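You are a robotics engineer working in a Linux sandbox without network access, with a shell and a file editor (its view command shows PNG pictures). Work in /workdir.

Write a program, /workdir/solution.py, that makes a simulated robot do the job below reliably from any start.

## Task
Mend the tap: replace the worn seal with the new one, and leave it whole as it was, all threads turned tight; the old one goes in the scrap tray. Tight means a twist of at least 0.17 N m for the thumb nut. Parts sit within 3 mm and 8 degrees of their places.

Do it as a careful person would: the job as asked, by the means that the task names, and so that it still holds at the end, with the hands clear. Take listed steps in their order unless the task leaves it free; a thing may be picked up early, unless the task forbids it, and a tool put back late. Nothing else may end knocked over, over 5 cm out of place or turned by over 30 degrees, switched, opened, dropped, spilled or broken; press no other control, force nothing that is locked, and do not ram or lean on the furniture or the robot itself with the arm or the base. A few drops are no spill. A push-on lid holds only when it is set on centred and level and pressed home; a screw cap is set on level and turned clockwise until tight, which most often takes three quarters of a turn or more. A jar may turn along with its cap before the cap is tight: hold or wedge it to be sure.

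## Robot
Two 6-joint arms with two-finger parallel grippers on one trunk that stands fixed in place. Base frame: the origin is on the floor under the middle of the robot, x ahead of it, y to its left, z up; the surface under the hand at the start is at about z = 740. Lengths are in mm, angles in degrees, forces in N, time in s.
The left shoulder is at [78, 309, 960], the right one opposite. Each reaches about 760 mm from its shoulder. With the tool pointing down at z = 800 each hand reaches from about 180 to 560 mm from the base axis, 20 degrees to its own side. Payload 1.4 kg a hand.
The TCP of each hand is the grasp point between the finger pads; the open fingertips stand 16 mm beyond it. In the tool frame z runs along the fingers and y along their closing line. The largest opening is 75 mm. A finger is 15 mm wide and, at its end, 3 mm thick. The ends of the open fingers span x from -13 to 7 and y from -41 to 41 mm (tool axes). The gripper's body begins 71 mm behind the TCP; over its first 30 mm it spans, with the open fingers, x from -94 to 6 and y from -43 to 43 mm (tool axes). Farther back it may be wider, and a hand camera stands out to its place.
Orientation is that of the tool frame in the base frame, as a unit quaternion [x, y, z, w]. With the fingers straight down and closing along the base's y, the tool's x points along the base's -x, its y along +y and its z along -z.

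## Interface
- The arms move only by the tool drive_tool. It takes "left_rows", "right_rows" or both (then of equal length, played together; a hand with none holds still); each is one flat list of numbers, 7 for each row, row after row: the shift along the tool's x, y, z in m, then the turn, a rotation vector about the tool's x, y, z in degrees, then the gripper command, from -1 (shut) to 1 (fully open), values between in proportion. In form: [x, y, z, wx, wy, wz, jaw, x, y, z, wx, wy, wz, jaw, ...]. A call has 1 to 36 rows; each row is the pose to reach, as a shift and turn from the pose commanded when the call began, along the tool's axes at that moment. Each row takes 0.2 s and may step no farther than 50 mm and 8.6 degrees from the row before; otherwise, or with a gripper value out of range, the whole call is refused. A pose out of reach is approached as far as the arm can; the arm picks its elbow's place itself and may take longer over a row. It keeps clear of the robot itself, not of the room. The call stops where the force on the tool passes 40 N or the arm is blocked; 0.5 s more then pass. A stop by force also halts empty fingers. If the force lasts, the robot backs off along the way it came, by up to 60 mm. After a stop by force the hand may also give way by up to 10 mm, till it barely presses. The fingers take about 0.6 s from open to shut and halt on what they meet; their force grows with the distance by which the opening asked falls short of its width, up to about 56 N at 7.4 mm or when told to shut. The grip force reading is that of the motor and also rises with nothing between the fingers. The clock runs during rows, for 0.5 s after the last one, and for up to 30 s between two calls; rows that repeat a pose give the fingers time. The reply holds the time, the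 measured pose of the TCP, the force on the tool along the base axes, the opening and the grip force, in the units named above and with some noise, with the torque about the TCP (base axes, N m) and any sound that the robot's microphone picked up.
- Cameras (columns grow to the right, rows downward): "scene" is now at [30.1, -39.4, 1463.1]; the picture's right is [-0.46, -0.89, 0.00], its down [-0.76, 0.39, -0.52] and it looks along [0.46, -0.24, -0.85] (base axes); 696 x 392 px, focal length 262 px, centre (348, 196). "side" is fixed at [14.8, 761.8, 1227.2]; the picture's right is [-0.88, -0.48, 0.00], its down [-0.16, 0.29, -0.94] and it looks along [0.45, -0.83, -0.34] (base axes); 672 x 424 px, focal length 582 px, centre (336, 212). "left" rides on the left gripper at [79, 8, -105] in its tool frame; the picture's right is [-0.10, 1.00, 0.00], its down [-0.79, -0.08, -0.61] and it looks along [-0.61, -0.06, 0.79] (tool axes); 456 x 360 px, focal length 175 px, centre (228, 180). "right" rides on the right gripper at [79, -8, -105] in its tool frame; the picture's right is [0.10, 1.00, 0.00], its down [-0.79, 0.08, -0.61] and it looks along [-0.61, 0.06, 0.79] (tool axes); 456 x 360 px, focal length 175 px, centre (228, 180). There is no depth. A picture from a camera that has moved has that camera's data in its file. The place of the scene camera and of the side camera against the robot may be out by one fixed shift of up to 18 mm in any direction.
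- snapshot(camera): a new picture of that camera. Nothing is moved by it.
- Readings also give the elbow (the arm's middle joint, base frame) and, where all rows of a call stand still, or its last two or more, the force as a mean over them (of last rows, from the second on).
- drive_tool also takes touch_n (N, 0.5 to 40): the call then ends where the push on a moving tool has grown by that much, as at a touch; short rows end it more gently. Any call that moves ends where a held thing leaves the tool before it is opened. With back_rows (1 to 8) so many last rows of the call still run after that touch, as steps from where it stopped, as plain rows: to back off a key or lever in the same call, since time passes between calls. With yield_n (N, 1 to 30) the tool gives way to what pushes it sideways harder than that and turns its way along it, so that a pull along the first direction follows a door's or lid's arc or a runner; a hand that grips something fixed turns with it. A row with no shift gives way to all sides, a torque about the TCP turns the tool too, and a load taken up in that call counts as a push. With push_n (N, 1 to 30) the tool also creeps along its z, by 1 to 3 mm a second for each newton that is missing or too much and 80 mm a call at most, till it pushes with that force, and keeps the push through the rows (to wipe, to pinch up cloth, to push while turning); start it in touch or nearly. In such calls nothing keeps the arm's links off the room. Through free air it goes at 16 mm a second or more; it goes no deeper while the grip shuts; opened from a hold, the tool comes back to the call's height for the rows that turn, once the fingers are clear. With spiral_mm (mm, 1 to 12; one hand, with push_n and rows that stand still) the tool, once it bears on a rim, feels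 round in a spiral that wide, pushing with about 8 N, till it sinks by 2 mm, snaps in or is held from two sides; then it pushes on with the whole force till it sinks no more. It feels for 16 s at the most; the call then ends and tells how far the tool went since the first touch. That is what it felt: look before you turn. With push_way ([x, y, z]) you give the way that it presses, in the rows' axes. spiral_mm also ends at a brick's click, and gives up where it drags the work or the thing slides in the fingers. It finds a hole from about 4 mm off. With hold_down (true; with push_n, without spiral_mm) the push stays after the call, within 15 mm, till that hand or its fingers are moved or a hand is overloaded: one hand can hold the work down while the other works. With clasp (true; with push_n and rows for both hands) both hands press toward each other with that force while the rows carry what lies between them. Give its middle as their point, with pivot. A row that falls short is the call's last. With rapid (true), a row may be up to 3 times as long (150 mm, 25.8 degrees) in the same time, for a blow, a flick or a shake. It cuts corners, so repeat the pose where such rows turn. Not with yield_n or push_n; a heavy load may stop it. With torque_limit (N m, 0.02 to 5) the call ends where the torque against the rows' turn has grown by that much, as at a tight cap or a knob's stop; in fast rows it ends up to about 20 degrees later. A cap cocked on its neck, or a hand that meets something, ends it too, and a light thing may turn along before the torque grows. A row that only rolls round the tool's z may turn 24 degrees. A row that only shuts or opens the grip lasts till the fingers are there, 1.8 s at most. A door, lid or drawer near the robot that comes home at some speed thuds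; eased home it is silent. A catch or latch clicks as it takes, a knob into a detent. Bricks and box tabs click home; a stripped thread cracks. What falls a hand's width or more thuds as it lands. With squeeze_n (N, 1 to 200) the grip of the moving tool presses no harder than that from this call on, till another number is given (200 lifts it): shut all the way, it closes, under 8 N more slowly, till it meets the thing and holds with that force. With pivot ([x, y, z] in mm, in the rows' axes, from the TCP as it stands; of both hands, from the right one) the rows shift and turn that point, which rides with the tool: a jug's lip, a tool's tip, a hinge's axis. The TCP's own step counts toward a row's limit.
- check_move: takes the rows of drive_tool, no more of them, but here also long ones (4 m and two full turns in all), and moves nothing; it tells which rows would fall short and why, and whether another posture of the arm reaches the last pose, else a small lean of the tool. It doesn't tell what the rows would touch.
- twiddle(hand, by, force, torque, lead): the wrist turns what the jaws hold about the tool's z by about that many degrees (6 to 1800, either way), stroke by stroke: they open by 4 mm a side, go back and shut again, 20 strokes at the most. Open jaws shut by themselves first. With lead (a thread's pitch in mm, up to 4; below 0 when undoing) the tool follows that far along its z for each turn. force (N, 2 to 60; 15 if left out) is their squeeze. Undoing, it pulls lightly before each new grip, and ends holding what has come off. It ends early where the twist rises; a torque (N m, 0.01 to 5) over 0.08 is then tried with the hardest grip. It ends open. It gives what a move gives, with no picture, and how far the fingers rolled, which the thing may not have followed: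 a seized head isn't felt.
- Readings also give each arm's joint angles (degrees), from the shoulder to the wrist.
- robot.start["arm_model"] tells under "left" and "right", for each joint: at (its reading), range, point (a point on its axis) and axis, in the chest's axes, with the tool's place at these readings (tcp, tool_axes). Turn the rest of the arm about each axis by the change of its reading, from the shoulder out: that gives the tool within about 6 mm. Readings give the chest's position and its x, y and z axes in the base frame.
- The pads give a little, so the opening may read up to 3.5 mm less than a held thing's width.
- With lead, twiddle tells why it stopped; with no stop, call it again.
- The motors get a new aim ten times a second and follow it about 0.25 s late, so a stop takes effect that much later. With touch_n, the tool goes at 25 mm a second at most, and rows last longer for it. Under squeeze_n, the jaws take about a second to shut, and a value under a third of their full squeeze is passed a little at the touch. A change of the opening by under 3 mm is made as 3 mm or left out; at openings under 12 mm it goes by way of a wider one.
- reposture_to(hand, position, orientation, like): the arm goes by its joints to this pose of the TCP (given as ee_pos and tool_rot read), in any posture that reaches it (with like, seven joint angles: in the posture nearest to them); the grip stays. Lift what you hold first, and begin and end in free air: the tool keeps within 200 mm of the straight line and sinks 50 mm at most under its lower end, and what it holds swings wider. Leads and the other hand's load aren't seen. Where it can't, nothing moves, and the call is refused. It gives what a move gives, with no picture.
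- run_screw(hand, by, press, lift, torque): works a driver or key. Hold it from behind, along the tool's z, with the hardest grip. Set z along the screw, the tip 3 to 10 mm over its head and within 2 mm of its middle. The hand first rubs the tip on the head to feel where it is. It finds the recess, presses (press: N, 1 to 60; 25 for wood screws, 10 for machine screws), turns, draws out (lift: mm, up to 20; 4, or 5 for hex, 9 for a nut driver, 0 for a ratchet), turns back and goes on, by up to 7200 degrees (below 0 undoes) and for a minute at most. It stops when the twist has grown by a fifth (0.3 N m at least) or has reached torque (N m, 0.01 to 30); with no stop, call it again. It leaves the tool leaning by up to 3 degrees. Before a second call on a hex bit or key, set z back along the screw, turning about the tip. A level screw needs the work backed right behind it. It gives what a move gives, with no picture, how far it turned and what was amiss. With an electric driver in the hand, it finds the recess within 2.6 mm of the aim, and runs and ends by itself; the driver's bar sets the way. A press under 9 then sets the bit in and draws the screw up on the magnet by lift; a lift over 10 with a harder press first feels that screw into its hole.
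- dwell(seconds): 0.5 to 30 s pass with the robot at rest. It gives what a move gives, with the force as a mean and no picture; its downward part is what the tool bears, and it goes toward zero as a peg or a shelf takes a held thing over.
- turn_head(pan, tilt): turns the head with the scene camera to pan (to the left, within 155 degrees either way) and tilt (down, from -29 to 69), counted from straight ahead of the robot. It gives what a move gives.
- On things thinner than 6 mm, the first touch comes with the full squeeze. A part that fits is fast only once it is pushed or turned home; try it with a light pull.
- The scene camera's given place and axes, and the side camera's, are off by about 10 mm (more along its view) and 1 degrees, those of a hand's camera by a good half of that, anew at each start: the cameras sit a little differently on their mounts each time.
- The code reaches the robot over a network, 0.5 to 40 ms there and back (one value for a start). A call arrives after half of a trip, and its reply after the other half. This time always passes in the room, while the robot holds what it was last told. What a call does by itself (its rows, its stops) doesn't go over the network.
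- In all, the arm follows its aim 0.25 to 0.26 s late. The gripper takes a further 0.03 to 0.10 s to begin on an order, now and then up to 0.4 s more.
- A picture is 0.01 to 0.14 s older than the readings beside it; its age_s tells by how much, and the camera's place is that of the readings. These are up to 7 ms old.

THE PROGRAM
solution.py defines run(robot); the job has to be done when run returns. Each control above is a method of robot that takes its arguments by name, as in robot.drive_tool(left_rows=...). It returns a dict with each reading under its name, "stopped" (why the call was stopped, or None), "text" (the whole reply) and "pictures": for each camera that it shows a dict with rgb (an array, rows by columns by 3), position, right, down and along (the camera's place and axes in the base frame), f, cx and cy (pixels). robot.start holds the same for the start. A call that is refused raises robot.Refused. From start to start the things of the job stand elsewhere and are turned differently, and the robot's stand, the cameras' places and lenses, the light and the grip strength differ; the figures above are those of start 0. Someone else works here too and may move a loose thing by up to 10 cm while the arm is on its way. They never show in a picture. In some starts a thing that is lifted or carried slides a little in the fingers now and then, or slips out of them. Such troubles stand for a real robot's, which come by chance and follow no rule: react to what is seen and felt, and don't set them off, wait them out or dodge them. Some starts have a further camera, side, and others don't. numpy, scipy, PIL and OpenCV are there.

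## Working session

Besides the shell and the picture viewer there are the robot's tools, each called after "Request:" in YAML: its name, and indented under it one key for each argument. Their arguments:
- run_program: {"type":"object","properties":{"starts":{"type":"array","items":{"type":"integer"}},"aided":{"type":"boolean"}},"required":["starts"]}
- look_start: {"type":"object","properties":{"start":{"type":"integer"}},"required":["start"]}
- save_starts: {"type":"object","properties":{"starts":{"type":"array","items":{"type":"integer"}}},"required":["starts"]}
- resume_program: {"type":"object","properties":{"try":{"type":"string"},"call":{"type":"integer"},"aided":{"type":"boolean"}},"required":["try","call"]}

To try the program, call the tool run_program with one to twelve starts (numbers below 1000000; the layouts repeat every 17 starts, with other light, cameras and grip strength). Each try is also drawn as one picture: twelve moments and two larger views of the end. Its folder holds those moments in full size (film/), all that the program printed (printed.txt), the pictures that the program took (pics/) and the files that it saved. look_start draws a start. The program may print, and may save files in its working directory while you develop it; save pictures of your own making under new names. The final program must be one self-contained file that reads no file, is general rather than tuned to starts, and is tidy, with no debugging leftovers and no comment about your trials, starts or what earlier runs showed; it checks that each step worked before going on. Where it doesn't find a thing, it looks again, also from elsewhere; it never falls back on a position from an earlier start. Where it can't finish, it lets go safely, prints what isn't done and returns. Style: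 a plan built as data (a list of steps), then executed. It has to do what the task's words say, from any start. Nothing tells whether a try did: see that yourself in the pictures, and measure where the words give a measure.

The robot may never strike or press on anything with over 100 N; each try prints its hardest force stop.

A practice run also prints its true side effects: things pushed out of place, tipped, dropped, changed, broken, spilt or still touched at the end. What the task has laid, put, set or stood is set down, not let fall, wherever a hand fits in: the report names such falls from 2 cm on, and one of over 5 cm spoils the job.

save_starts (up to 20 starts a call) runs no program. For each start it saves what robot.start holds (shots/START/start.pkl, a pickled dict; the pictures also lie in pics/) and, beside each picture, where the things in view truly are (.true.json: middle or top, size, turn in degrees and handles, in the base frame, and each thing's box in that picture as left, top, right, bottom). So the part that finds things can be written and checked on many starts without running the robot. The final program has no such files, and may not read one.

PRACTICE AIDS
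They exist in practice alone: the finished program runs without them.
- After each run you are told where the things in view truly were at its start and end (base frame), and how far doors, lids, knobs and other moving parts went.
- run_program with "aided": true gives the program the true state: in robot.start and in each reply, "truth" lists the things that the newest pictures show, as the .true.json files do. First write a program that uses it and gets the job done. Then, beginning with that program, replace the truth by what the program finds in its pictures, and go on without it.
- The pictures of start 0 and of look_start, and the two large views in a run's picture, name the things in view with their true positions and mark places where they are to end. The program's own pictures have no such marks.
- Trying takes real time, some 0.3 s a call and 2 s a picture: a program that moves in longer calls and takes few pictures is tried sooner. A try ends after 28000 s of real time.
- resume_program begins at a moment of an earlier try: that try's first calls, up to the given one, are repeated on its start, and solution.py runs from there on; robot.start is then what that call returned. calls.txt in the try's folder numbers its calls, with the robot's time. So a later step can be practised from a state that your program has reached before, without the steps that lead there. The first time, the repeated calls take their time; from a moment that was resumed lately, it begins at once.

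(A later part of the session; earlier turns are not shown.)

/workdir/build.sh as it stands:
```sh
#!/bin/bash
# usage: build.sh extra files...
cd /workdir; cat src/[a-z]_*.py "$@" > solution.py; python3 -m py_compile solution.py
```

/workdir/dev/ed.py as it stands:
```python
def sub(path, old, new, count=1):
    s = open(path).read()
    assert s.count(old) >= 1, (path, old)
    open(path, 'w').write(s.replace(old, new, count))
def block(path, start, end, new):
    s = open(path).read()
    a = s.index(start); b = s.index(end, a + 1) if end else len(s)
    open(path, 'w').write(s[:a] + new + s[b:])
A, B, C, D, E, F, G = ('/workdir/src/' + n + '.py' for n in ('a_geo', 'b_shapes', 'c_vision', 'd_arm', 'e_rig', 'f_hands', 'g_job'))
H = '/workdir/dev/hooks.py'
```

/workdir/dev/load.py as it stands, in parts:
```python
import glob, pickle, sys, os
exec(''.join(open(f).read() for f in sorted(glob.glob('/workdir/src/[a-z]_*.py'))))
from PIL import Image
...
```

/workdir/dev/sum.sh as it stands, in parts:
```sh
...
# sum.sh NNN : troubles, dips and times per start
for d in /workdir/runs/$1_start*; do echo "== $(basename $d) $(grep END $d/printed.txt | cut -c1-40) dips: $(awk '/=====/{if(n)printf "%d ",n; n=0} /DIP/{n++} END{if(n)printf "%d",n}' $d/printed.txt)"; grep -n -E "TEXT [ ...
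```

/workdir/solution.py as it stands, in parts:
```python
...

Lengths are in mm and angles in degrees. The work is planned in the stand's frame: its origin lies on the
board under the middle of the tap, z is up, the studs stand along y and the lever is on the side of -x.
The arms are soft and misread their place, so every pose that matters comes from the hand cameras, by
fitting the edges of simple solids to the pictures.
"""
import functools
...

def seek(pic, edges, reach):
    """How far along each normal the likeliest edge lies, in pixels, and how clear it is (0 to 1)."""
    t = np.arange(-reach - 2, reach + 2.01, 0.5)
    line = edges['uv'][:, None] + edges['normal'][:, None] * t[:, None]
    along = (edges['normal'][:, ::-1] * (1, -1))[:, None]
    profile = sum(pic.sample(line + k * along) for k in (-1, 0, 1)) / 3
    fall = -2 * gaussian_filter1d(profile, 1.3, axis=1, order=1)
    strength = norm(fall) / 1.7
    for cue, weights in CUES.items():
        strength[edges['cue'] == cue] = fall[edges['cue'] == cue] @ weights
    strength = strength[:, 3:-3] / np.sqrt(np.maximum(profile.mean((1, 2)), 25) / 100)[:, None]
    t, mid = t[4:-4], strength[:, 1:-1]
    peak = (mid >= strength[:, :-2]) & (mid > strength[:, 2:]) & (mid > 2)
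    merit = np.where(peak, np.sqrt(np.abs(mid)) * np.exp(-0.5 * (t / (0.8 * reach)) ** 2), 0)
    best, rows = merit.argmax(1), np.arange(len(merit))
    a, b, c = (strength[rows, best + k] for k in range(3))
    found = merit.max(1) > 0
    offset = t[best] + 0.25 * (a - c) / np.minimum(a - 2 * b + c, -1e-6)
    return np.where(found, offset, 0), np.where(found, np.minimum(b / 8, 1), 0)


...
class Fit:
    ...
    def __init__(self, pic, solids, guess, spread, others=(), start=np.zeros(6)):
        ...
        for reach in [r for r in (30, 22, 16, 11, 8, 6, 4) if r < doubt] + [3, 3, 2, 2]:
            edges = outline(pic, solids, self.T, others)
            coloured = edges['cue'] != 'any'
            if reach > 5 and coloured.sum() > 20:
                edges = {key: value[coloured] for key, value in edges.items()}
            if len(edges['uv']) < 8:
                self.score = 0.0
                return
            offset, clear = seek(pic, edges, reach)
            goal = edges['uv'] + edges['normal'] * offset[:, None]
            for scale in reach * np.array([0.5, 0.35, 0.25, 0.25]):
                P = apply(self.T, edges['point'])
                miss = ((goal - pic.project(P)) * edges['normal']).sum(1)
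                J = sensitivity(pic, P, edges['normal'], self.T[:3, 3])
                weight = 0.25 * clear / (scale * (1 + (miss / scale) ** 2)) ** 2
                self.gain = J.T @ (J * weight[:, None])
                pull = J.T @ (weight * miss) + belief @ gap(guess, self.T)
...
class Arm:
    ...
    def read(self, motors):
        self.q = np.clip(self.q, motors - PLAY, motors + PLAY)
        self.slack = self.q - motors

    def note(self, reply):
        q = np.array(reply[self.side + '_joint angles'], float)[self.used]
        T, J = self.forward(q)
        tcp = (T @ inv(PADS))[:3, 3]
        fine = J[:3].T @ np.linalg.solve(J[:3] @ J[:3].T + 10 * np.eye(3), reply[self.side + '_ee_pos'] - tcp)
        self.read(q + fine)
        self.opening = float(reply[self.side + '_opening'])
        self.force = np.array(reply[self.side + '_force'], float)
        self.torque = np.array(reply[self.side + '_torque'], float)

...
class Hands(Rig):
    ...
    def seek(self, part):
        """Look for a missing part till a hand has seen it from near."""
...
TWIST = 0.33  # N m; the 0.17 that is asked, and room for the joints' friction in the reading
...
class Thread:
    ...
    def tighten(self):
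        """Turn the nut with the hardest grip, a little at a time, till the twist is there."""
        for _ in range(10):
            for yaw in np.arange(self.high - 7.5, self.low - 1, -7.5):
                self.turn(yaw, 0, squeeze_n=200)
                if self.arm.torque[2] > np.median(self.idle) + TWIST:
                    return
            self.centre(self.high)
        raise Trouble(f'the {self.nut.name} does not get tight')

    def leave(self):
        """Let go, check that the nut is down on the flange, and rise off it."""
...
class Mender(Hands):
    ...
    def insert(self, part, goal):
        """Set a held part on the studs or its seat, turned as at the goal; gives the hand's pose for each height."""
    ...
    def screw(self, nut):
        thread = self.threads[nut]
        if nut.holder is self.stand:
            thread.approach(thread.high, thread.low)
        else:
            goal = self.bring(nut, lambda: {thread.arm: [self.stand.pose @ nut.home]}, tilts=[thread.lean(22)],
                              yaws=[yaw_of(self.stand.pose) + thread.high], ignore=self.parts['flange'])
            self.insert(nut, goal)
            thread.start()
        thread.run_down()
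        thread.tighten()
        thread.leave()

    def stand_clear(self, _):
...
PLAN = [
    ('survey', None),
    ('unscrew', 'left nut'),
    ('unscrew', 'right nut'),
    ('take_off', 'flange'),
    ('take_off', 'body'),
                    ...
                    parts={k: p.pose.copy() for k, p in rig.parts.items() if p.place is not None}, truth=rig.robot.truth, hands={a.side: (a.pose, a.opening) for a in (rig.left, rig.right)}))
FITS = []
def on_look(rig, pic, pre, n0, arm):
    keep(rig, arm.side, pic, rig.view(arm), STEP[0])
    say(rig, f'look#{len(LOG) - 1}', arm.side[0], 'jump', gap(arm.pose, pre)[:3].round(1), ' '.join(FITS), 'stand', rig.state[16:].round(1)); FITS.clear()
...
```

```bash
cd /workdir && cat runs/025_start*/printed.txt | grep TEXT | sed -E 's/TEXT [0-9]+ //' | sort | uniq -c | sort -rn | head -20; grep -c "SEARCH scan" runs/025_start*/printed.txt; for k in 102 113; do echo "== $k"; awk '/===== 11 /{p=1} /===== 12 /{p=0} p' runs/025_start$k/printed.txt | grep -E "stroke|left nut|grip|DIP" | cut -c1-170 | tail -48; done
```

```text
runs/025_start102/printed.txt:2
runs/025_start103/printed.txt:1
runs/025_start104/printed.txt:0
runs/025_start105/printed.txt:0
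runs/025_start106/printed.txt:6
runs/025_start107/printed.txt:0
runs/025_start108/printed.txt:4
runs/025_start109/printed.txt:2
runs/025_start110/printed.txt:2
runs/025_start111/printed.txt:0
runs/025_start112/printed.txt:4
runs/025_start113/printed.txt:1
== 102
[418 768s] ===== 11 screw left nut real 1362
[418 768s] PLAN left nut ('left', 'yaw', -25, 'tilt', 22, 'goal', array([ 0.21, 46.24, 93.  ]), -1, 'hand yaw', 8)
[422 780s]    left nut [-44.7 180.4   0. ] [  0.    0.  -34.4] moved [0.9 0.8 0. ] score 0.97 true-est [-0.3 -1.4 -0. ] yaw -8 tilt 0
[424 783s]    left nut [-45.  180.2   0. ] [  0.    0.  -34.4] moved [-0.3 -0.2 -0. ] score 0.76 true-est [ 0.  -1.2 -0. ] yaw -8 tilt 0
[426 785s]    left nut [-45.  180.    0.1] [  0.    0.  -34.4] moved [ 0.  -0.2  0.1] score 0.75 true-est [-0.  -1.  -0.1] yaw -8 tilt 0
[426 785s]    left nut [-45.  179.9   0.1] [  0.    0.  -34.4] moved [ 0.  -0.2  0.1] score 0.75 true-est [-0.  -0.9 -0.1] yaw -8 tilt 0
[431 791s]    grip 0 23.4 43.8 shift [ 0. -0.  0.]
[432 791s]    left nut [-45.1 179.8   0.1] [  0.2   0.7 -34.4] moved [-0.  -0.1 -0. ] score 0.79 true-est [ 0.  -0.7 -0.1] yaw -9 tilt 0
[432 791s]    left nut [-45.4 179.9   0.1] [  0.3   1.9 -34.4] moved [-0.4  0.1 -0. ] score 0.8 true-est [ 0.2 -0.7 -0.1] yaw -9 tilt 0
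[432 791s]    left nut [-46.1 180.2   0.1] [  0.8   4.7 -34.4] moved [-1.   0.4  0. ] score 0.8 true-est [ 0.5 -0.9 -0.1] yaw -9 tilt 0
[435 795s]    left nut [-46.7 180.5  20.7] [  0.2   1.3 -34.5] moved [-0.  -0.1  0. ] score 0.81 true-est [-0.4 -1.4  0.3] yaw -9 tilt 1
[438 803s]    left nut [ -1.8  41.4 120.1] [-0.4 -0.  -0.7] moved [ 0. -0.  0.] score 0.83 true-est [-1.2  0.5 -0.1] yaw 25 tilt 1
[441 806s]    left nut [  1.3  44.5 106.8] [ 0.4 -0.4  4.3] moved [ 0.1 -0.1  0.1] score 0.98 true-est [-1.2  0.6 -0.8] yaw 30 tilt 2
[445 811s]    DIP 12.0 [-0.9  0.9 -7.6  0.6  0.6  0. ] F [-7.6  6.4 -0.7]
[446 811s]    left nut [  1.1  45.7 101. ] [ 1.1 -0.   3.6] moved [ 0. -0.  0.] score 1.0 true-est [-1.1  0.5 -0. ] yaw 29 tilt 2
[447 814s]    stroke [-1.7  0.2 -0.3  0.4 -0.1 -0.1] 23.6 43.8 Tz 0.07 z 99.2 yaw -82
[449 817s]    left nut [ 0.7 45.4 99.2] [-0.   0.   0.1] moved [0.  0.  0.3] score 0.98 true-est [-0.7  0.6 -0.2] yaw -66 tilt 0
[452 823s]    stroke [-1.4  0.  -0.5  0.2  0.  -0.4] 23.8 21.9 Tz 0.08 z 99.2 yaw -82
[455 832s]    stroke [-1.5  0.5 -2.   0.3 -0.1 -0.4] 23.8 22.0 Tz 0.07 z 99.0 yaw -82
[457 838s]    stroke [-1.5 -0.5  0.5  0.1  0.2 -0.1] 23.6 20.6 Tz 0.1 z 98.7 yaw -82
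[459 846s]    stroke [-1.8  1.8  0.1  0.4 -0.2 -0.3] 23.8 20.8 Tz 0.12 z 98.5 yaw -82
[463 855s]    stroke [-1.6  0.4 -2.5  0.6  0.1 -0.3] 23.8 21.6 Tz 0.12 z 98.2 yaw -82
[465 862s]    stroke [-1.8  1.2 -0.5  0.7  0.  -0.2] 23.8 21.3 Tz 0.06 z 98.0 yaw -82
[467 869s]    stroke [-1.8  1.5 -1.4  0.6  0.  -0.2] 23.8 20.3 Tz 0.1 z 97.7 yaw -82
[469 872s]    left nut [ 0.7 45.3 97.6] [0.  0.  0.1] moved [ 0.  -0.   0.2] score 0.91 true-est [-0.7  0.7 -0.6] yaw 19 tilt 0
[471 877s]    stroke [-1.6  1.4 -3.   0.4  0.1 -0.2] 23.8 22.2 Tz 0.09 z 97.6 yaw -82
[473 885s]    stroke [-1.3  0.1 -0.2  0.4  0.1 -0.5] 23.8 22.1 Tz 0.04 z 97.4 yaw -82
[476 892s]    stroke [-1.5  0.8 -0.4  0.3  0.  -0.1] 23.8 20.8 Tz 0.07 z 97.1 yaw -82
[480 901s]    stroke [-1.7  0.8 -0.1  0.1 -0.   0.1] 23.8 21.2 Tz 0.11 z 96.9 yaw -82
[482 908s]    stroke [-1.6  0.9  0.9  0.1 -0.2 -0.1] 23.8 21.8 Tz 0.07 z 96.6 yaw -82
[484 915s]    stroke [-1.3  0.2 -0.1  0.1  0.3  0.1] 23.8 20.5 Tz 0.08 z 96.4 yaw -82
[487 924s]    stroke [-1.6  1.6 -0.3  0.6 -0.2  0.1] 23.9 20.9 Tz 0.1 z 96.1 yaw -82
[489 927s]    left nut [ 0.8 45.3 95.8] [-0.   0.   0.1] moved [-0.   0.  -0.1] score 1.0 true-est [-0.8  0.7 -0.8] yaw 106 tilt 0
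[491 932s]    stroke [-1.9  1.1 -0.3 -0.1 -0.1 -0.1] 23.9 20.4 Tz 0.11 z 95.8 yaw -82
[493 939s]    stroke [-1.7 -0.5 -0.4 -0.5 -0.   0. ] 23.8 21.5 Tz 0.07 z 95.5 yaw -82
[495 946s]    stroke [-1.8  1.3 -0.4  0.6  0.2 -0.2] 23.9 20.2 Tz 0.07 z 95.3 yaw -82
[497 953s]    stroke [-1.6  0.8 -1.3  0.3  0.2 -0.3] 23.8 21.8 Tz 0.06 z 95.0 yaw -82
[499 960s]    stroke [-1.8  0.5 -1.5  0.3  0.3 -0.2] 23.8 20.4 Tz 0.1 z 94.8 yaw -82
[501 967s]    stroke [-1.6  0.3  0.1  0.4  0.3 -0.5] 23.8 20.2 Tz 0.09 z 94.5 yaw -82
[503 974s]    stroke [-1.6  1.  -1.1  0.4  0.2 -0.2] 23.9 20.8 Tz 0.1 z 94.3 yaw -82
[505 977s]    left nut [ 0.9 45.2 94.1] [-0.   0.   0.1] moved [0.  0.  0.1] score 0.98 true-est [-0.9  0.8 -1.1] yaw 194 tilt 0
[506 981s]    stroke [-1.4  0.4 -0.7  0.   0.1 -0.1] 23.9 21.8 Tz 0.09 z 94.1 yaw -82
[508 989s]    stroke [-1.1 -1.5 -0.7 -0.3  0.1  0.2] 23.6 21.0 Tz 0.16 z 93.9 yaw -82
[512 998s]    stroke [-1.5  1.3  1.2  0.1  0.6  1.5] 23.8 22.1 Tz 0.33 z 93.6 yaw -82
[514 1000s]    left nut [ 1.  45.1 93.6] [0.  0.  0.1] moved [ 0.  -0.1  0.2] score 0.98 true-est [-1.   0.9 -0.6] yaw 2 tilt 0
[516 1004s]    stroke [ 0.2  0.8 -0.3 -0.2 -0.   1.8] 23.8 55.3 Tz 0.43 z 93.6 yaw 0.5
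[518 1006s]    grip 34.0 33.6 0.0 shift [-0.1  0.1 -0. ]
[519 1006s]    left nut [ 1.1 45.1 93.7] [ 0.  -0.   0.2] moved [-0.   0.   0.1] score 0.98 true-est [-1.1  0.9 -0.7] yaw -3 tilt 0
== 113
[415 766s] ===== 11 screw left nut real 1395
[415 766s] PLAN left nut ('left', 'yaw', -14, 'tilt', 22, 'goal', array([ 0.01, 45.95, 93.  ]), 0, 'hand yaw', 8)
[418 774s]    left nut [-90.1 180.7   0.2] [  0.   0. -23.] moved [0.7 0.  0.1] score 0.97 true-est [ 0.1 -0.7 -0.2] yaw 1 tilt 0
[420 776s]    left nut [-90.1 180.4   0.2] [  0.   0. -23.] moved [ 0.  -0.3  0.1] score 0.92 true-est [ 0.1 -0.4 -0.2] yaw 1 tilt 0
[422 778s]    left nut [-90.4 180.    0.3] [  0.  -0. -23.] moved [-0.3 -0.4  0.1] score 0.95 true-est [ 0.4 -0.  -0.3] yaw 1 tilt 0
[426 783s]    grip 0 23.2 44.1 shift [-0.1  0.  -0.1]
[427 783s]    left nut [-90.2 179.7   0.3] [  0.   0. -23.] moved [-0. -0.  0.] score 1.0 true-est [ 0.2  0.3 -0.3] yaw 1 tilt 0
[430 786s]    left nut [-90.3 179.5  25. ] [  0.   -0.1 -23. ] moved [-0. -0.  0.] score 1.0 true-est [ 0.3  0.5 -1. ] yaw 1 tilt 0
[433 794s]    left nut [ -2.3  42.5 114.7] [ 0.2  0.2 -0.7] moved [-0. -0. -0.] score 0.98 true-est [-0.7  1.5 -0.7] yaw 24 tilt 0
[440 801s]    left nut [  0.8  44.7 108.6] [ 0.4 -0.2  4.6] moved [-0.  0. -0.] score 0.98 true-est [-0.8  1.4 -0.6] yaw 29 tilt 1
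[442 804s]    DIP 13.1 [-1.3  0.8 -9.3  0.6  1.  -0. ] F [-6.2  3.7 -0.5]
[443 804s]    left nut [-0.4 45.8 99.4] [1.  0.8 4.5] moved [-0.1 -0.  -0.1] score 0.94 true-est [-0.7  1.3 -0.4] yaw 29 tilt 0
[444 807s]    stroke [-4.4  0.1  1.   0.2  0.4 -0.8] 23.2 44.9 Tz 0.08 z 99.2 yaw -82
[446 810s]    left nut [-0.2 45.5 99.1] [-0.   0.   0.5] moved [-0.   0.   0.2] score 0.94 true-est [-0.8  1.5 -0.1] yaw -66 tilt 0
[447 814s]    stroke [-4.6  0.5 -0.4  0.3  0.5 -0.4] 23.6 21.9 Tz 0.09 z 99.1 yaw -82
[449 821s]    stroke [-4.1 -0.7  1.6  0.2  0.8 -0.4] 23.6 21.4 Tz 0.11 z 98.9 yaw -82
[451 827s]    stroke [-4.6 -0.2  0.1  0.4  0.6  0.1] 23.6 21.4 Tz 0.08 z 98.6 yaw -82
[453 834s]    stroke [-4.5 -1.1 -1.3  0.2  0.4 -0.7] 23.6 22.1 Tz 0.1 z 98.4 yaw -82
[455 840s]    stroke [-4.6  0.   0.7  0.2  0.4 -0.4] 23.6 22.5 Tz 0.1 z 98.1 yaw -82
[457 847s]    stroke [-4.7  0.2  0.7  0.5  0.8 -0.2] 23.6 19.9 Tz 0.05 z 97.9 yaw -82
[459 853s]    stroke [-4.5 -1.   0.2  0.4  0.6 -0.3] 23.6 21.6 Tz 0.11 z 97.6 yaw -82
[461 856s]    left nut [-0.2 45.5 97.5] [-0.   0.   0.5] moved [0.  0.  0.1] score 0.95 true-est [-0.8  1.5 -0.5] yaw 21 tilt 0
[462 860s]    stroke [-4.6  0.7 -0.7  0.5  0.3 -0.5] 23.6 21.9 Tz 0.08 z 97.5 yaw -82
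[464 866s]    stroke [-4.2  0.3  0.2  0.3  0.8 -0.1] 23.6 22.2 Tz 0.12 z 97.2 yaw -82
[466 873s]    stroke [-4.4 -0.1  0.5  0.6  0.6 -0.2] 23.6 22.1 Tz 0.09 z 97.0 yaw -82
[468 879s]    stroke [-4.3  0.6  0.1  0.3  0.6 -0.1] 23.6 21.6 Tz 0.13 z 96.7 yaw -82
[470 885s]    stroke [-4.5  0.8  0.5  0.4  0.2 -0.1] 23.6 21.5 Tz 0.08 z 96.5 yaw -82
[472 891s]    stroke [-4.4  0.7 -1.   0.3  0.5 -0.3] 23.6 22.2 Tz 0.12 z 96.2 yaw -82
[474 898s]    stroke [-4.6  0.7 -0.   0.7  0.7 -0.2] 23.6 21.5 Tz 0.07 z 96.0 yaw -82
[476 901s]    left nut [-0.1 45.4 95.8] [-0.   0.   0.5] moved [0. 0. 0.] score 0.97 true-est [-0.9  1.6 -0.8] yaw 112 tilt 0
[477 905s]    stroke [-4.6  0.8 -0.2  0.5  0.8 -0.3] 23.6 21.9 Tz 0.09 z 95.8 yaw -82
[479 911s]    stroke [-4.5  0.4 -0.1  0.7  0.8 -0.3] 23.6 22.6 Tz 0.1 z 95.5 yaw -82
[481 918s]    stroke [-4.6  0.8 -0.2  0.7  0.8 -0.3] 23.6 22.7 Tz 0.09 z 95.3 yaw -82
[483 924s]    stroke [-4.4  0.5 -0.5  0.8  0.8 -0.4] 23.6 22.4 Tz 0.1 z 95.0 yaw -82
[485 930s]    stroke [-4.2 -1.2  0.5 -0.   0.5 -0.1] 23.6 21.2 Tz 0.1 z 94.8 yaw -82
[487 936s]    stroke [-4.6  0.5  0.1  0.5  0.8 -0.2] 23.6 21.2 Tz 0.08 z 94.5 yaw -82
[489 943s]    stroke [-4.5 -0.5 -0.7  0.3  0.5 -0.8] 23.6 21.4 Tz 0.09 z 94.3 yaw -82
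[491 946s]    left nut [-0.1 45.4 94. ] [-0.   0.   0.5] moved [-0.  0. -0.] score 0.98 true-est [-0.9  1.6 -1. ] yaw 205 tilt 0
[492 950s]    stroke [-4.4  0.9 -0.6  0.1  0.7 -0.5] 23.6 21.9 Tz 0.06 z 94.0 yaw -82
[494 956s]    stroke [-4.2 -0.7  1.5  0.1  0.6  0.2] 23.6 22.3 Tz 0.22 z 93.7 yaw -82
[496 959s]    left nut [-0.2 45.4 93.5] [-0.   0.   0.6] moved [-0. -0. -0.] score 0.95 true-est [-0.8  1.6 -0.5] yaw 24 tilt 0
[497 962s]    stroke [-1.   0.   0.4  0.3 -0.   0.9] 23.2 57.1 Tz 0.29 z 93.5 yaw 0.5
[498 963s]    stroke [-0.9 -0.1  0.5  0.2 -0.1  1.2] 23.2 57.2 Tz 0.32 z 93.5 yaw -7.0
[499 964s]    stroke [-1.2 -0.1  0.5 -0.1  0.1  1.6] 23.2 56.9 Tz 0.44 z 93.5 yaw -14.5
[501 966s]    grip 34.0 34.4 0.0 shift [-0.  0. -0.]
[502 966s]    left nut [-0.1 45.3 93.5] [0.  0.  0.6] moved [-0. -0.  0.] score 0.97 true-est [-0.9  1.7 -0.5] yaw 4 tilt 0
```

```bash
cd /workdir && grep -il -E "crack|thud" runs/025_start*/calls.txt; head -5 runs/025_start104/calls.txt | cut -c1-300; ls runs/025_start104 | head -30
cat > dev/e7.py <<'EOF'
from ed import *
sub(A, """Lengths are in mm and angles in degrees. The work is planned in the stand's frame: its origin lies on the
board under the middle of the tap, z is up, the studs stand along y and the lever is on the side of -x.
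The arms are soft and misread their place, so every pose that matters comes from the hand cameras, by
fitting the edges of simple solids to the pictures.
""", """The steps are listed in PLAN at the end of the file. Lengths are in mm and angles in degrees. The work is
planned in the frame of the green board: its origin is the middle of the board's top, z is up, y runs along
the board and x points away from the robot. In the stand's frame the studs stand along y and the lever is
on the side of -x. The arms are soft and misread their place, so every pose that matters comes from the
hand cameras, by fitting the edges of simple solids to the pictures.
""")
sub(C, "def seek(pic, edges, reach):", "def nearest_edges(pic, edges, reach):")
sub(C, "offset, clear = seek(pic, edges, reach)", "offset, clear = nearest_edges(pic, edges, reach)")
sub(G, '''"""Turn the nut with the hardest grip, a little at a time, till the twist is there."""''', '''"""Turn the nut with the hardest grip, a little at a time, till the twist is there; gives that twist."""''')
sub(G, """                if self.arm.torque[2] > np.median(self.idle) + TWIST:
                    return
""", """                twist = self.arm.torque[2] - np.median(self.idle)
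                if twist > TWIST:
                    return twist
""")
sub(G, """        thread.tighten()
        thread.leave()
""", """        twist = thread.tighten()
        thread.leave()
        print(f'The {nut.name} is down and tight at {twist:.2f} N m.')
""")
EOF
cd dev && python3 e7.py && cd .. && ./build.sh && python3 - <<'EOF'
import ast, re
src = open('/workdir/solution.py').read(); t = ast.parse(src)
names = [n.name for n in ast.walk(t) if isinstance(n, (ast.FunctionDef, ast.ClassDef))] + [x.id for n in t.body if isinstance(n, ast.Assign) for tt in n.targets for x in ast.walk(tt) if isinstance(x, ast.Name)]
print('unused:', [n for n in set(names) if len(re.findall(r'\b' + n + r'\b', src)) < 2])
attrs = {n.attr for n in ast.walk(t) if isinstance(n, ast.Attribute) and isinstance(n.ctx, ast.Store)} - {n.attr for n in ast.walk(t) if isinstance(n, ast.Attribute) and isinstance(n.ctx, ast.Load)}
print('write-only attrs:', attrs); print(max(map(len, src.split('\n'))), src.count('\n'))
print(re.findall(r'.*(?:truth|pickle|open\(|aided|trial ).*', src))
EOF
grep -n -B3 -A2 '^# ------' solution.py | head -60
```

```text
1 1.5 s reposture_to
2 2.7 s reposture_to
3 3.9 s turn_head
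4 3.9 s snapshot
5 9.1 s drive_tool
calls.txt
ck_0.pkl
ck_1.pkl
ck_10.pkl
ck_11.pkl
ck_12.pkl
ck_13.pkl
ck_14.pkl
ck_2.pkl
ck_3.pkl
ck_4.pkl
ck_5.pkl
ck_6.pkl
ck_7.pkl
ck_8.pkl
ck_9.pkl
film
film.png
log.pkl
pics
printed.txt
raw.pkl
solution.py
unused: ['__post_init__']
write-only attrs: {'force'}
119 1931
[]
32-        self.part = part
33-
34-
35:# ---------------------------------------------------------------- poses
36-
37-UP = np.array([0.0, 0.0, 1.0])
--
115-    return np.linalg.norm(v, axis=-1)
116-
117-
118:# ---------------------------------------------------------------- shapes
119-
120-def oblong(hx, hy, r=0.0, at=(0, 0), n=5):
--
295-        return (P[:, 2] - self.under(P)).min()
296-
297-
298:# ---------------------------------------------------------------- pictures
299-
300-# Weights of red, green and blue that fall from the inside of an outline to its outside.
--
510-    return both(axes) @ np.diag(np.square(sigmas)) @ both(axes).T
511-
512-
513:# ---------------------------------------------------------------- arms
514-
515-PLAY = np.array([0.18, 0.08, 0.03, 0.02, 0.07, 0.07])  # how far each link trails its motor's reading
--
796-        return False
797-
798-
799:# ---------------------------------------------------------------- what is known
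800-
801-UPRIGHT = (0, 0, 0)
--
1063-        return red > 1.6 * blue and 0.55 * red < green < 1.5 * red
1064-    return kind.tint is None or (red < 1.6 * blue and green < 1.3 * red and red > 35)
1065-
1066:# ---------------------------------------------------------------- finding, taking and putting
1067-
1068-BENCH = 752.0  # about the height of the board's top, which is then measured
--
1495-    def engaged(self, part):
1496-        """Whether a part is on the studs or in its seat."""
1497-        return norm(gap(part.pose, self.stand.pose @ part.home)[:2]) < 10 and part.pose[2, 3] < part.entry + 3
1498:# ---------------------------------------------------------------- the job
1499-
1500-PITCH = 1.0
```

```bash
cd /workdir && python3 - <<'EOF'
import sys, glob
sys.path.insert(0, 'dev')
from ed import *
sub(D, "        self.force = np.array(reply[self.side + '_force'], float)\n", "")
sub(H, "FITS = []\n", "FITS = []\nArm.force = property(lambda a: np.array(a.robot.last[a.side + '_force'], float))\n")
files = sorted(glob.glob('/workdir/src/[a-z]_*.py'))
for f in files:
    s = open(f).read().strip('\n') + '\n'
    open(f, 'w').write(s + ('\n\n' if f != files[-1] else ''))
EOF
./build.sh && python3 -c "import solution; print(solution.PLAN[:2])" && grep -n "force" solution.py && tail -45 solution.py && rm -rf src_026 && cp -r src src_026 && cp solution.py final_026.py
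```

```text
[('survey', None), ('unscrew', 'left nut')]
823:    push: tuple = (3, 9)  # the least and the greatest force with which it is pressed home
824:    pull: float = 10  # the greatest force with which it is drawn out
1763:        for force in range(0, most + 1, 3):
1764:            arm.load = -force
1769:            if force >= least:
                print(f'{describe(action, name)}: {trouble}')
        return False

    def give_up(self):
        """Put down what is held and get the hands clear, as far as that can be done."""
        for arm in self.arms:
            try:
                self.withdraw(arm)
                if self.load_of(arm):
                    self.put_aside(self.load_of(arm))
                self.rest(arm)
            except (Trouble, self.robot.Refused) as trouble:
                print(f'clearing the {arm.side} hand: {trouble}')


PLAN = [
    ('survey', None),
    ('unscrew', 'left nut'),
    ('unscrew', 'right nut'),
    ('take_off', 'flange'),
    ('take_off', 'body'),
    ('scrap', 'worn seal'),
    ('retrieve', 'left nut'),
    ('retrieve', 'right nut'),
    ('mount', 'new seal'),
    ('mount', 'body'),
    ('mount', 'flange'),
    ('screw', 'left nut'),
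    ('screw', 'right nut'),
    ('stand_clear', None),
]


def describe(action, name):
    return action.replace('_', ' ') + (f' the {name}' if name else '')


def run(robot):
    mender = Mender(robot)
    for done, step in enumerate(PLAN):
        if not mender.attempt(*step):
            mender.give_up()
            print('Not done: ' + ', '.join(describe(*step) for step in PLAN[done:]))
            return
    print('The tap is mended.')
```

Request:
run_program:
  starts: [114,115,116,117,118,119,120,121,122,126,127,128]

```text
start 114: the program ran to its end; ended at 1173 s after 579 calls; force stops 0; side effects: none; picture: runs/026_start114/film.png
truly, at the start (base frame, mm): new seal middle [329.0, 276.0, 758.0], turned -149.0 degrees; valve body middle [416.0, 34.0, 819.0], turned -90.0 degrees; nozzle flange middle [422.0, 50.0, 865.0], turned -90.0 degrees; thumb nut middle [422.0, 96.0, 853.0], turned -90.0 degrees; thumb nut middle [422.0, 4.0, 853.0], turned -90.0 degrees; tap scrap top [422.0, -215.0, 756.0], turned -90.0 degrees; tap stand middle [422.0, 50.0, 804.0], turned -90.0 degrees; green parts board middle [422.0, 50.0, 746.0], turned -90.0 degrees; scrap tray middle [422.0, -215.0, 766.0], turned -90.0 degrees
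truly, at the end (base frame, mm): new seal middle [418.0, 52.0, 804.0], turned 152.0 degrees; valve body middle [414.0, 35.0, 819.0], turned -87.0 degrees; nozzle flange middle [418.0, 53.0, 865.0], turned -86.0 degrees; thumb nut middle [416.0, 98.0, 853.0], turned -24.0 degrees; thumb nut middle [421.0, 6.0, 853.0], turned -102.0 degrees; worn seal middle [425.0, -216.0, 762.0], turned -149.0 degrees; tap scrap top [422.0, -215.0, 756.0], turned -90.0 degrees; scrap tray middle [422.0, -215.0, 766.0], turned -90.0 degrees; tap stand middle [418.0, 52.0, 804.0], turned -87.0 degrees; green parts board middle [422.0, 50.0, 746.0], turned -90.0 degrees
The left nut is down and tight at 0.39 N m.
The right nut is down and tight at 0.37 N m.
The tap is mended.

start 115: the program ran to its end; ended at 1219 s after 635 calls; force stops 0; side effects: none; picture: runs/026_start115/film.png
truly, at the start (base frame, mm): new seal middle [370.0, 288.0, 758.0], turned 23.0 degrees; valve body middle [466.0, 84.0, 819.0], turned -90.0 degrees; nozzle flange middle [472.0, 100.0, 865.0], turned -90.0 degrees; thumb nut middle [472.0, 146.0, 853.0], turned -90.0 degrees; thumb nut middle [472.0, 54.0, 853.0], turned -90.0 degrees; tap scrap top [472.0, -165.0, 756.0], turned -90.0 degrees; tap stand middle [472.0, 100.0, 804.0], turned -90.0 degrees; green parts board middle [472.0, 100.0, 746.0], turned -90.0 degrees; scrap tray middle [472.0, -165.0, 766.0], turned -90.0 degrees
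truly, at the end (base frame, mm): new seal middle [470.0, 99.0, 804.0], turned -46.0 degrees; valve body middle [464.0, 84.0, 819.0], turned -90.0 degrees; nozzle flange middle [470.0, 100.0, 865.0], turned -90.0 degrees; thumb nut middle [470.0, 145.0, 853.0], turned -28.0 degrees; thumb nut middle [469.0, 53.0, 853.0], turned -110.0 degrees; worn seal middle [477.0, -166.0, 762.0], turned -132.0 degrees; tap scrap top [472.0, -165.0, 756.0], turned -90.0 degrees; scrap tray middle [472.0, -165.0, 766.0], turned -90.0 degrees; tap stand middle [470.0, 99.0, 804.0], turned -90.0 degrees; green parts board middle [472.0, 100.0, 746.0], turned -90.0 degrees
scrap the worn seal: the fingers missed the worn seal
The left nut is down and tight at 0.43 N m.
The right nut is down and tight at 0.43 N m.
The tap is mended.

start 116: the program ran to its end; ended at 1242 s after 647 calls; force stops 0; side effects: none; picture: runs/026_start116/film.png
truly, at the start (base frame, mm): new seal middle [382.0, 117.0, 758.0], turned -117.0 degrees; valve body middle [466.0, -66.0, 819.0], turned -90.0 degrees; nozzle flange middle [472.0, -50.0, 865.0], turned -90.0 degrees; thumb nut middle [472.0, -4.0, 853.0], turned -90.0 degrees; thumb nut middle [472.0, -96.0, 853.0], turned -90.0 degrees; tap scrap top [472.0, -315.0, 756.0], turned -90.0 degrees; scrap tray middle [472.0, -315.0, 766.0], turned -90.0 degrees; tap stand middle [472.0, -50.0, 804.0], turned -90.0 degrees; green parts board middle [472.0, -50.0, 746.0], turned -90.0 degrees
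truly, at the end (base frame, mm): new seal middle [472.0, -50.0, 804.0], turned -114.0 degrees; valve body middle [467.0, -66.0, 819.0], turned -90.0 degrees; nozzle flange middle [473.0, -49.0, 865.0], turned -90.0 degrees; thumb nut middle [472.0, -4.0, 853.0], turned -41.0 degrees; thumb nut middle [472.0, -96.0, 853.0], turned -110.0 degrees; worn seal middle [473.0, -315.0, 762.0], turned -153.0 degrees; tap scrap top [472.0, -315.0, 756.0], turned -90.0 degrees; scrap tray middle [472.0, -315.0, 766.0], turned -90.0 degrees; tap stand middle [472.0, -50.0, 804.0], turned -90.0 degrees; green parts board middle [472.0, -50.0, 746.0], turned -90.0 degrees; blue work t-shirt middle [655.0, 517.0, 784.0], its own corners (two of the hem, then the upper outer ends) [[750.0, 527.0, 745.0], [645.0, 498.0, 742.0], [735.0, 647.0, 752.0], [725.0, 458.0, 741.0]], the middle of its top edge [544.0, 550.0, 745.0], 12% lying open
The left nut is down and tight at 0.38 N m.
The right nut is down and tight at 0.39 N m.
The tap is mended.

start 117: the program ran to its end; ended at 1131 s after 581 calls; force stops 0; side effects: none; picture: runs/026_start117/film.png
truly, at the start (base frame, mm): new seal middle [462.0, 249.0, 758.0], turned 39.0 degrees; valve body middle [466.0, 34.0, 819.0], turned -90.0 degrees; nozzle flange middle [472.0, 50.0, 865.0], turned -90.0 degrees; thumb nut middle [472.0, 96.0, 853.0], turned -90.0 degrees; thumb nut middle [472.0, 4.0, 853.0], turned -90.0 degrees; tap scrap top [472.0, -215.0, 756.0], turned -90.0 degrees; scrap tray middle [472.0, -215.0, 766.0], turned -90.0 degrees; tap stand middle [472.0, 50.0, 804.0], turned -90.0 degrees; green parts board middle [472.0, 50.0, 746.0], turned -90.0 degrees
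truly, at the end (base frame, mm): new seal middle [472.0, 50.0, 804.0], turned -15.0 degrees; valve body middle [466.0, 35.0, 819.0], turned -90.0 degrees; nozzle flange middle [471.0, 51.0, 865.0], turned -89.0 degrees; thumb nut middle [471.0, 96.0, 853.0], turned -29.0 degrees; thumb nut middle [472.0, 4.0, 853.0], turned -103.0 degrees; worn seal middle [476.0, -216.0, 762.0], turned -147.0 degrees; tap scrap top [472.0, -215.0, 756.0], turned -90.0 degrees; scrap tray middle [472.0, -215.0, 766.0], turned -90.0 degrees; tap stand middle [471.0, 50.0, 804.0], turned -90.0 degrees; green parts board middle [472.0, 50.0, 746.0], turned -90.0 degrees
The left nut is down and tight at 0.38 N m.
The right nut is down and tight at 0.34 N m.
The tap is mended.

start 118: the program ran to its end; ended at 1166 s after 609 calls; force stops 0; side effects: none; picture: runs/026_start118/film.png
truly, at the start (base frame, mm): new seal middle [453.0, 295.0, 758.0], turned 57.0 degrees; valve body middle [416.0, 84.0, 819.0], turned -90.0 degrees; nozzle flange middle [422.0, 100.0, 865.0], turned -90.0 degrees; thumb nut middle [422.0, 146.0, 853.0], turned -90.0 degrees; thumb nut middle [422.0, 54.0, 853.0], turned -90.0 degrees; tap scrap top [422.0, -165.0, 756.0], turned -90.0 degrees; tap stand middle [422.0, 100.0, 804.0], turned -90.0 degrees; green parts board middle [422.0, 100.0, 746.0], turned -90.0 degrees; scrap tray middle [422.0, -165.0, 766.0], turned -90.0 degrees
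truly, at the end (base frame, mm): new seal middle [420.0, 102.0, 804.0], turned -33.0 degrees; valve body middle [415.0, 85.0, 819.0], turned -89.0 degrees; nozzle flange middle [420.0, 103.0, 865.0], turned -88.0 degrees; thumb nut middle [418.0, 148.0, 853.0], turned -85.0 degrees; thumb nut middle [421.0, 56.0, 853.0], turned -104.0 degrees; worn seal middle [426.0, -166.0, 762.0], turned -129.0 degrees; tap scrap top [422.0, -165.0, 756.0], turned -90.0 degrees; scrap tray middle [422.0, -165.0, 766.0], turned -90.0 degrees; tap stand middle [420.0, 102.0, 804.0], turned -88.0 degrees; green parts board middle [422.0, 100.0, 746.0], turned -90.0 degrees
The left nut is down and tight at 0.36 N m.
The right nut is down and tight at 0.41 N m.
The tap is mended.

start 119: the program ran to its end; ended at 1237 s after 621 calls; force stops 0; side effects: none; picture: runs/026_start119/film.png
truly, at the start (base frame, mm): new seal middle [360.0, 120.0, 758.0], turned 81.0 degrees; valve body middle [467.0, -66.0, 819.0], turned -90.0 degrees; nozzle flange middle [472.0, -50.0, 865.0], turned -90.0 degrees; thumb nut middle [472.0, -4.0, 853.0], turned -90.0 degrees; thumb nut middle [472.0, -96.0, 853.0], turned -90.0 degrees; tap scrap top [472.0, -315.0, 756.0], turned -90.0 degrees; tap stand middle [472.0, -50.0, 804.0], turned -90.0 degrees; green parts board middle [472.0, -50.0, 746.0], turned -90.0 degrees; scrap tray middle [472.0, -315.0, 766.0], turned -90.0 degrees
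truly, at the end (base frame, mm): new seal middle [471.0, -50.0, 804.0], turned 102.0 degrees; valve body middle [466.0, -65.0, 819.0], turned -90.0 degrees; nozzle flange middle [472.0, -49.0, 865.0], turned -90.0 degrees; thumb nut middle [471.0, -4.0, 853.0], turned -32.0 degrees; thumb nut middle [472.0, -96.0, 853.0], turned -103.0 degrees; worn seal middle [473.0, -314.0, 762.0], turned -153.0 degrees; tap scrap top [472.0, -315.0, 756.0], turned -90.0 degrees; scrap tray middle [472.0, -315.0, 766.0], turned -90.0 degrees; tap stand middle [471.0, -50.0, 804.0], turned -90.0 degrees; blue work t-shirt middle [655.0, 518.0, 784.0], its own corners (two of the hem, then the upper outer ends) [[749.0, 527.0, 745.0], [644.0, 499.0, 742.0], [735.0, 647.0, 752.0], [724.0, 458.0, 741.0]], the middle of its top edge [544.0, 550.0, 745.0], 12% lying open; green parts board middle [472.0, -50.0, 746.0], turned -90.0 degrees
The left nut is down and tight at 0.41 N m.
The right nut is down and tight at 0.38 N m.
The tap is mended.

start 120: the program ran to its end; ended at 1156 s after 577 calls; force stops 0; side effects: none; picture: runs/026_start120/film.png
truly, at the start (base frame, mm): new seal middle [377.0, 297.0, 758.0], turned 131.0 degrees; valve body middle [466.0, 84.0, 819.0], turned -90.0 degrees; nozzle flange middle [472.0, 100.0, 865.0], turned -90.0 degrees; thumb nut middle [472.0, 146.0, 853.0], turned -90.0 degrees; thumb nut middle [472.0, 54.0, 853.0], turned -90.0 degrees; tap scrap top [472.0, -165.0, 756.0], turned -90.0 degrees; tap stand middle [472.0, 100.0, 804.0], turned -90.0 degrees; scrap tray middle [472.0, -165.0, 766.0], turned -90.0 degrees; green parts board middle [472.0, 100.0, 746.0], turned -90.0 degrees
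truly, at the end (base frame, mm): new seal middle [471.0, 101.0, 804.0], turned 61.0 degrees; valve body middle [466.0, 84.0, 819.0], turned -89.0 degrees; nozzle flange middle [472.0, 101.0, 865.0], turned -89.0 degrees; thumb nut middle [471.0, 147.0, 853.0], turned -25.0 degrees; thumb nut middle [472.0, 55.0, 853.0], turned -112.0 degrees; worn seal middle [476.0, -165.0, 762.0], turned -130.0 degrees; tap scrap top [472.0, -165.0, 756.0], turned -90.0 degrees; scrap tray middle [472.0, -165.0, 766.0], turned -90.0 degrees; tap stand middle [471.0, 101.0, 804.0], turned -89.0 degrees; green parts board middle [472.0, 100.0, 746.0], turned -90.0 degrees
The left nut is down and tight at 0.39 N m.
The right nut is down and tight at 0.44 N m.
The tap is mended.

start 121: the program ran to its end; ended at 1303 s after 689 calls; force stops 0; side effects: none; picture: runs/026_start121/film.png
truly, at the start (base frame, mm): new seal middle [510.0, 184.0, 758.0], turned 136.0 degrees; valve body middle [467.0, -66.0, 819.0], turned -90.0 degrees; nozzle flange middle [472.0, -50.0, 865.0], turned -90.0 degrees; thumb nut middle [472.0, -4.0, 853.0], turned -90.0 degrees; thumb nut middle [472.0, -96.0, 853.0], turned -90.0 degrees; tap scrap top [472.0, -315.0, 756.0], turned -90.0 degrees; tap stand middle [472.0, -50.0, 804.0], turned -90.0 degrees; scrap tray middle [472.0, -315.0, 766.0], turned -90.0 degrees; green parts board middle [472.0, -50.0, 746.0], turned -90.0 degrees
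truly, at the end (base frame, mm): new seal middle [472.0, -50.0, 804.0], turned 94.0 degrees; valve body middle [467.0, -65.0, 819.0], turned -90.0 degrees; nozzle flange middle [472.0, -49.0, 865.0], turned -89.0 degrees; thumb nut middle [472.0, -4.0, 853.0], turned -116.0 degrees; thumb nut middle [472.0, -96.0, 853.0], turned -104.0 degrees; worn seal middle [475.0, -314.0, 762.0], turned -154.0 degrees; tap scrap top [472.0, -315.0, 756.0], turned -90.0 degrees; scrap tray middle [472.0, -315.0, 766.0], turned -90.0 degrees; blue work t-shirt middle [655.0, 518.0, 784.0], its own corners (two of the hem, then the upper outer ends) [[749.0, 527.0, 745.0], [644.0, 499.0, 742.0], [735.0, 647.0, 752.0], [724.0, 458.0, 741.0]], the middle of its top edge [544.0, 550.0, 745.0], 12% lying open; tap stand middle [472.0, -50.0, 804.0], turned -90.0 degrees; green parts board middle [472.0, -50.0, 746.0], turned -90.0 degrees
scrap the worn seal: the fingers missed the worn seal
The left nut is down and tight at 0.41 N m.
The right nut is down and tight at 0.35 N m.
The tap is mended.

start 122: the program ran to its end; ended at 1165 s after 590 calls; force stops 0; side effects: none; picture: runs/026_start122/film.png
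truly, at the start (base frame, mm): new seal middle [543.0, 260.0, 758.0], turned -7.0 degrees; valve body middle [466.0, 34.0, 819.0], turned -90.0 degrees; nozzle flange middle [472.0, 50.0, 865.0], turned -90.0 degrees; thumb nut middle [472.0, 96.0, 853.0], turned -90.0 degrees; thumb nut middle [472.0, 4.0, 853.0], turned -90.0 degrees; tap scrap top [472.0, -215.0, 756.0], turned -90.0 degrees; scrap tray middle [472.0, -215.0, 766.0], turned -90.0 degrees; tap stand middle [472.0, 50.0, 804.0], turned -90.0 degrees; green parts board middle [472.0, 50.0, 746.0], turned -90.0 degrees
truly, at the end (base frame, mm): new seal middle [471.0, 51.0, 804.0], turned -63.0 degrees; valve body middle [465.0, 34.0, 819.0], turned -89.0 degrees; nozzle flange middle [472.0, 50.0, 865.0], turned -89.0 degrees; thumb nut middle [470.0, 97.0, 853.0], turned -27.0 degrees; thumb nut middle [472.0, 5.0, 853.0], turned -109.0 degrees; worn seal middle [475.0, -215.0, 762.0], turned -148.0 degrees; tap scrap top [472.0, -215.0, 756.0], turned -90.0 degrees; scrap tray middle [472.0, -215.0, 766.0], turned -90.0 degrees; tap stand middle [471.0, 51.0, 804.0], turned -89.0 degrees
The left nut is down and tight at 0.37 N m.
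The right nut is down and tight at 0.42 N m.
The tap is mended.

start 126: the program ran to its end; ended at 1161 s after 683 calls; force stops 0; side effects: none; picture: runs/026_start126/film.png
truly, at the start (base frame, mm): new seal middle [441.0, 214.0, 758.0], turned -37.0 degrees; valve body middle [416.0, -16.0, 819.0], turned -90.0 degrees; nozzle flange middle [422.0, 0.0, 865.0], turned -90.0 degrees; thumb nut middle [422.0, 46.0, 853.0], turned -90.0 degrees; thumb nut middle [422.0, -46.0, 853.0], turned -90.0 degrees; tap scrap top [422.0, -265.0, 756.0], turned -90.0 degrees; scrap tray middle [422.0, -265.0, 766.0], turned -90.0 degrees; tap stand middle [422.0, 0.0, 804.0], turned -90.0 degrees; green parts board middle [422.0, 0.0, 746.0], turned -90.0 degrees
truly, at the end (base frame, mm): new seal middle [428.0, -6.0, 807.0], turned -95.0 degrees; valve body middle [415.0, 162.0, 769.0], turned -90.0 degrees; nozzle flange middle [495.0, -148.0, 781.0], turned -90.0 degrees; thumb nut middle [333.0, 178.0, 760.0], turned -94.0 degrees; thumb nut middle [332.0, -178.0, 760.0], turned -141.0 degrees; worn seal middle [425.0, -265.0, 762.0], turned -156.0 degrees; tap scrap top [422.0, -265.0, 756.0], turned -90.0 degrees; scrap tray middle [422.0, -265.0, 766.0], turned -90.0 degrees; blue work t-shirt middle [605.0, 568.0, 784.0], its own corners (two of the hem, then the upper outer ends) [[699.0, 577.0, 745.0], [594.0, 549.0, 742.0], [685.0, 697.0, 752.0], [674.0, 508.0, 741.0]], the middle of its top edge [494.0, 600.0, 745.0], 12% lying open
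mount the body: the body jams
mount the body: the body jams
mount the body: the body jams
mount the body: the body jams
mount the body: the body jams
mount the body: the body jams
Not done: mount the body, mount the flange, screw the left nut, screw the right nut, stand clear

start 127: the program ran to its end; ended at 1252 s after 629 calls; force stops 0; side effects: none; picture: runs/026_start127/film.png
truly, at the start (base frame, mm): new seal middle [418.0, 232.0, 758.0], turned 6.0 degrees; valve body middle [516.0, 34.0, 819.0], turned -90.0 degrees; nozzle flange middle [522.0, 50.0, 865.0], turned -90.0 degrees; thumb nut middle [522.0, 96.0, 853.0], turned -90.0 degrees; thumb nut middle [522.0, 4.0, 853.0], turned -90.0 degrees; tap scrap top [522.0, -215.0, 756.0], turned -90.0 degrees; scrap tray middle [522.0, -215.0, 766.0], turned -90.0 degrees; tap stand middle [522.0, 50.0, 804.0], turned -90.0 degrees; green parts board middle [522.0, 50.0, 746.0], turned -90.0 degrees
truly, at the end (base frame, mm): new seal middle [521.0, 51.0, 804.0], turned -43.0 degrees; valve body middle [516.0, 34.0, 819.0], turned -89.0 degrees; nozzle flange middle [521.0, 51.0, 865.0], turned -88.0 degrees; thumb nut middle [520.0, 97.0, 853.0], turned -93.0 degrees; thumb nut middle [522.0, 5.0, 853.0], turned -113.0 degrees; worn seal middle [524.0, -216.0, 762.0], turned -95.0 degrees; tap scrap top [522.0, -215.0, 756.0], turned -90.0 degrees; scrap tray middle [522.0, -215.0, 766.0], turned -90.0 degrees
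The left nut is down and tight at 0.41 N m.
The right nut is down and tight at 0.43 N m.
The tap is mended.

start 128: the program ran to its end; ended at 1382 s after 756 calls; force stops 0; side effects: none; picture: runs/026_start128/film.png
truly, at the start (base frame, mm): new seal middle [565.0, 325.0, 758.0], turned 73.0 degrees; valve body middle [516.0, 84.0, 819.0], turned -90.0 degrees; nozzle flange middle [522.0, 100.0, 865.0], turned -90.0 degrees; thumb nut middle [522.0, 146.0, 853.0], turned -90.0 degrees; thumb nut middle [522.0, 54.0, 853.0], turned -90.0 degrees; tap scrap top [522.0, -165.0, 756.0], turned -90.0 degrees; tap stand middle [522.0, 100.0, 804.0], turned -90.0 degrees; green parts board middle [522.0, 100.0, 746.0], turned -90.0 degrees; scrap tray middle [522.0, -165.0, 766.0], turned -90.0 degrees
truly, at the end (base frame, mm): new seal middle [522.0, 100.0, 804.0], turned -44.0 degrees; valve body middle [517.0, 84.0, 819.0], turned -90.0 degrees; nozzle flange middle [523.0, 101.0, 865.0], turned -90.0 degrees; thumb nut middle [522.0, 146.0, 853.0], turned -36.0 degrees; thumb nut middle [522.0, 54.0, 853.0], turned -116.0 degrees; worn seal middle [524.0, -167.0, 762.0], turned -85.0 degrees; tap scrap top [522.0, -165.0, 756.0], turned -90.0 degrees; scrap tray middle [522.0, -165.0, 766.0], turned -90.0 degrees; tap stand middle [522.0, 100.0, 804.0], turned -90.0 degrees; green parts board middle [522.0, 100.0, 746.0], turned -90.0 degrees
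mount the new seal: the new seal does not go home
The left nut is down and tight at 0.41 N m.
The right nut is down and tight at 0.45 N m.
The tap is mended.
```

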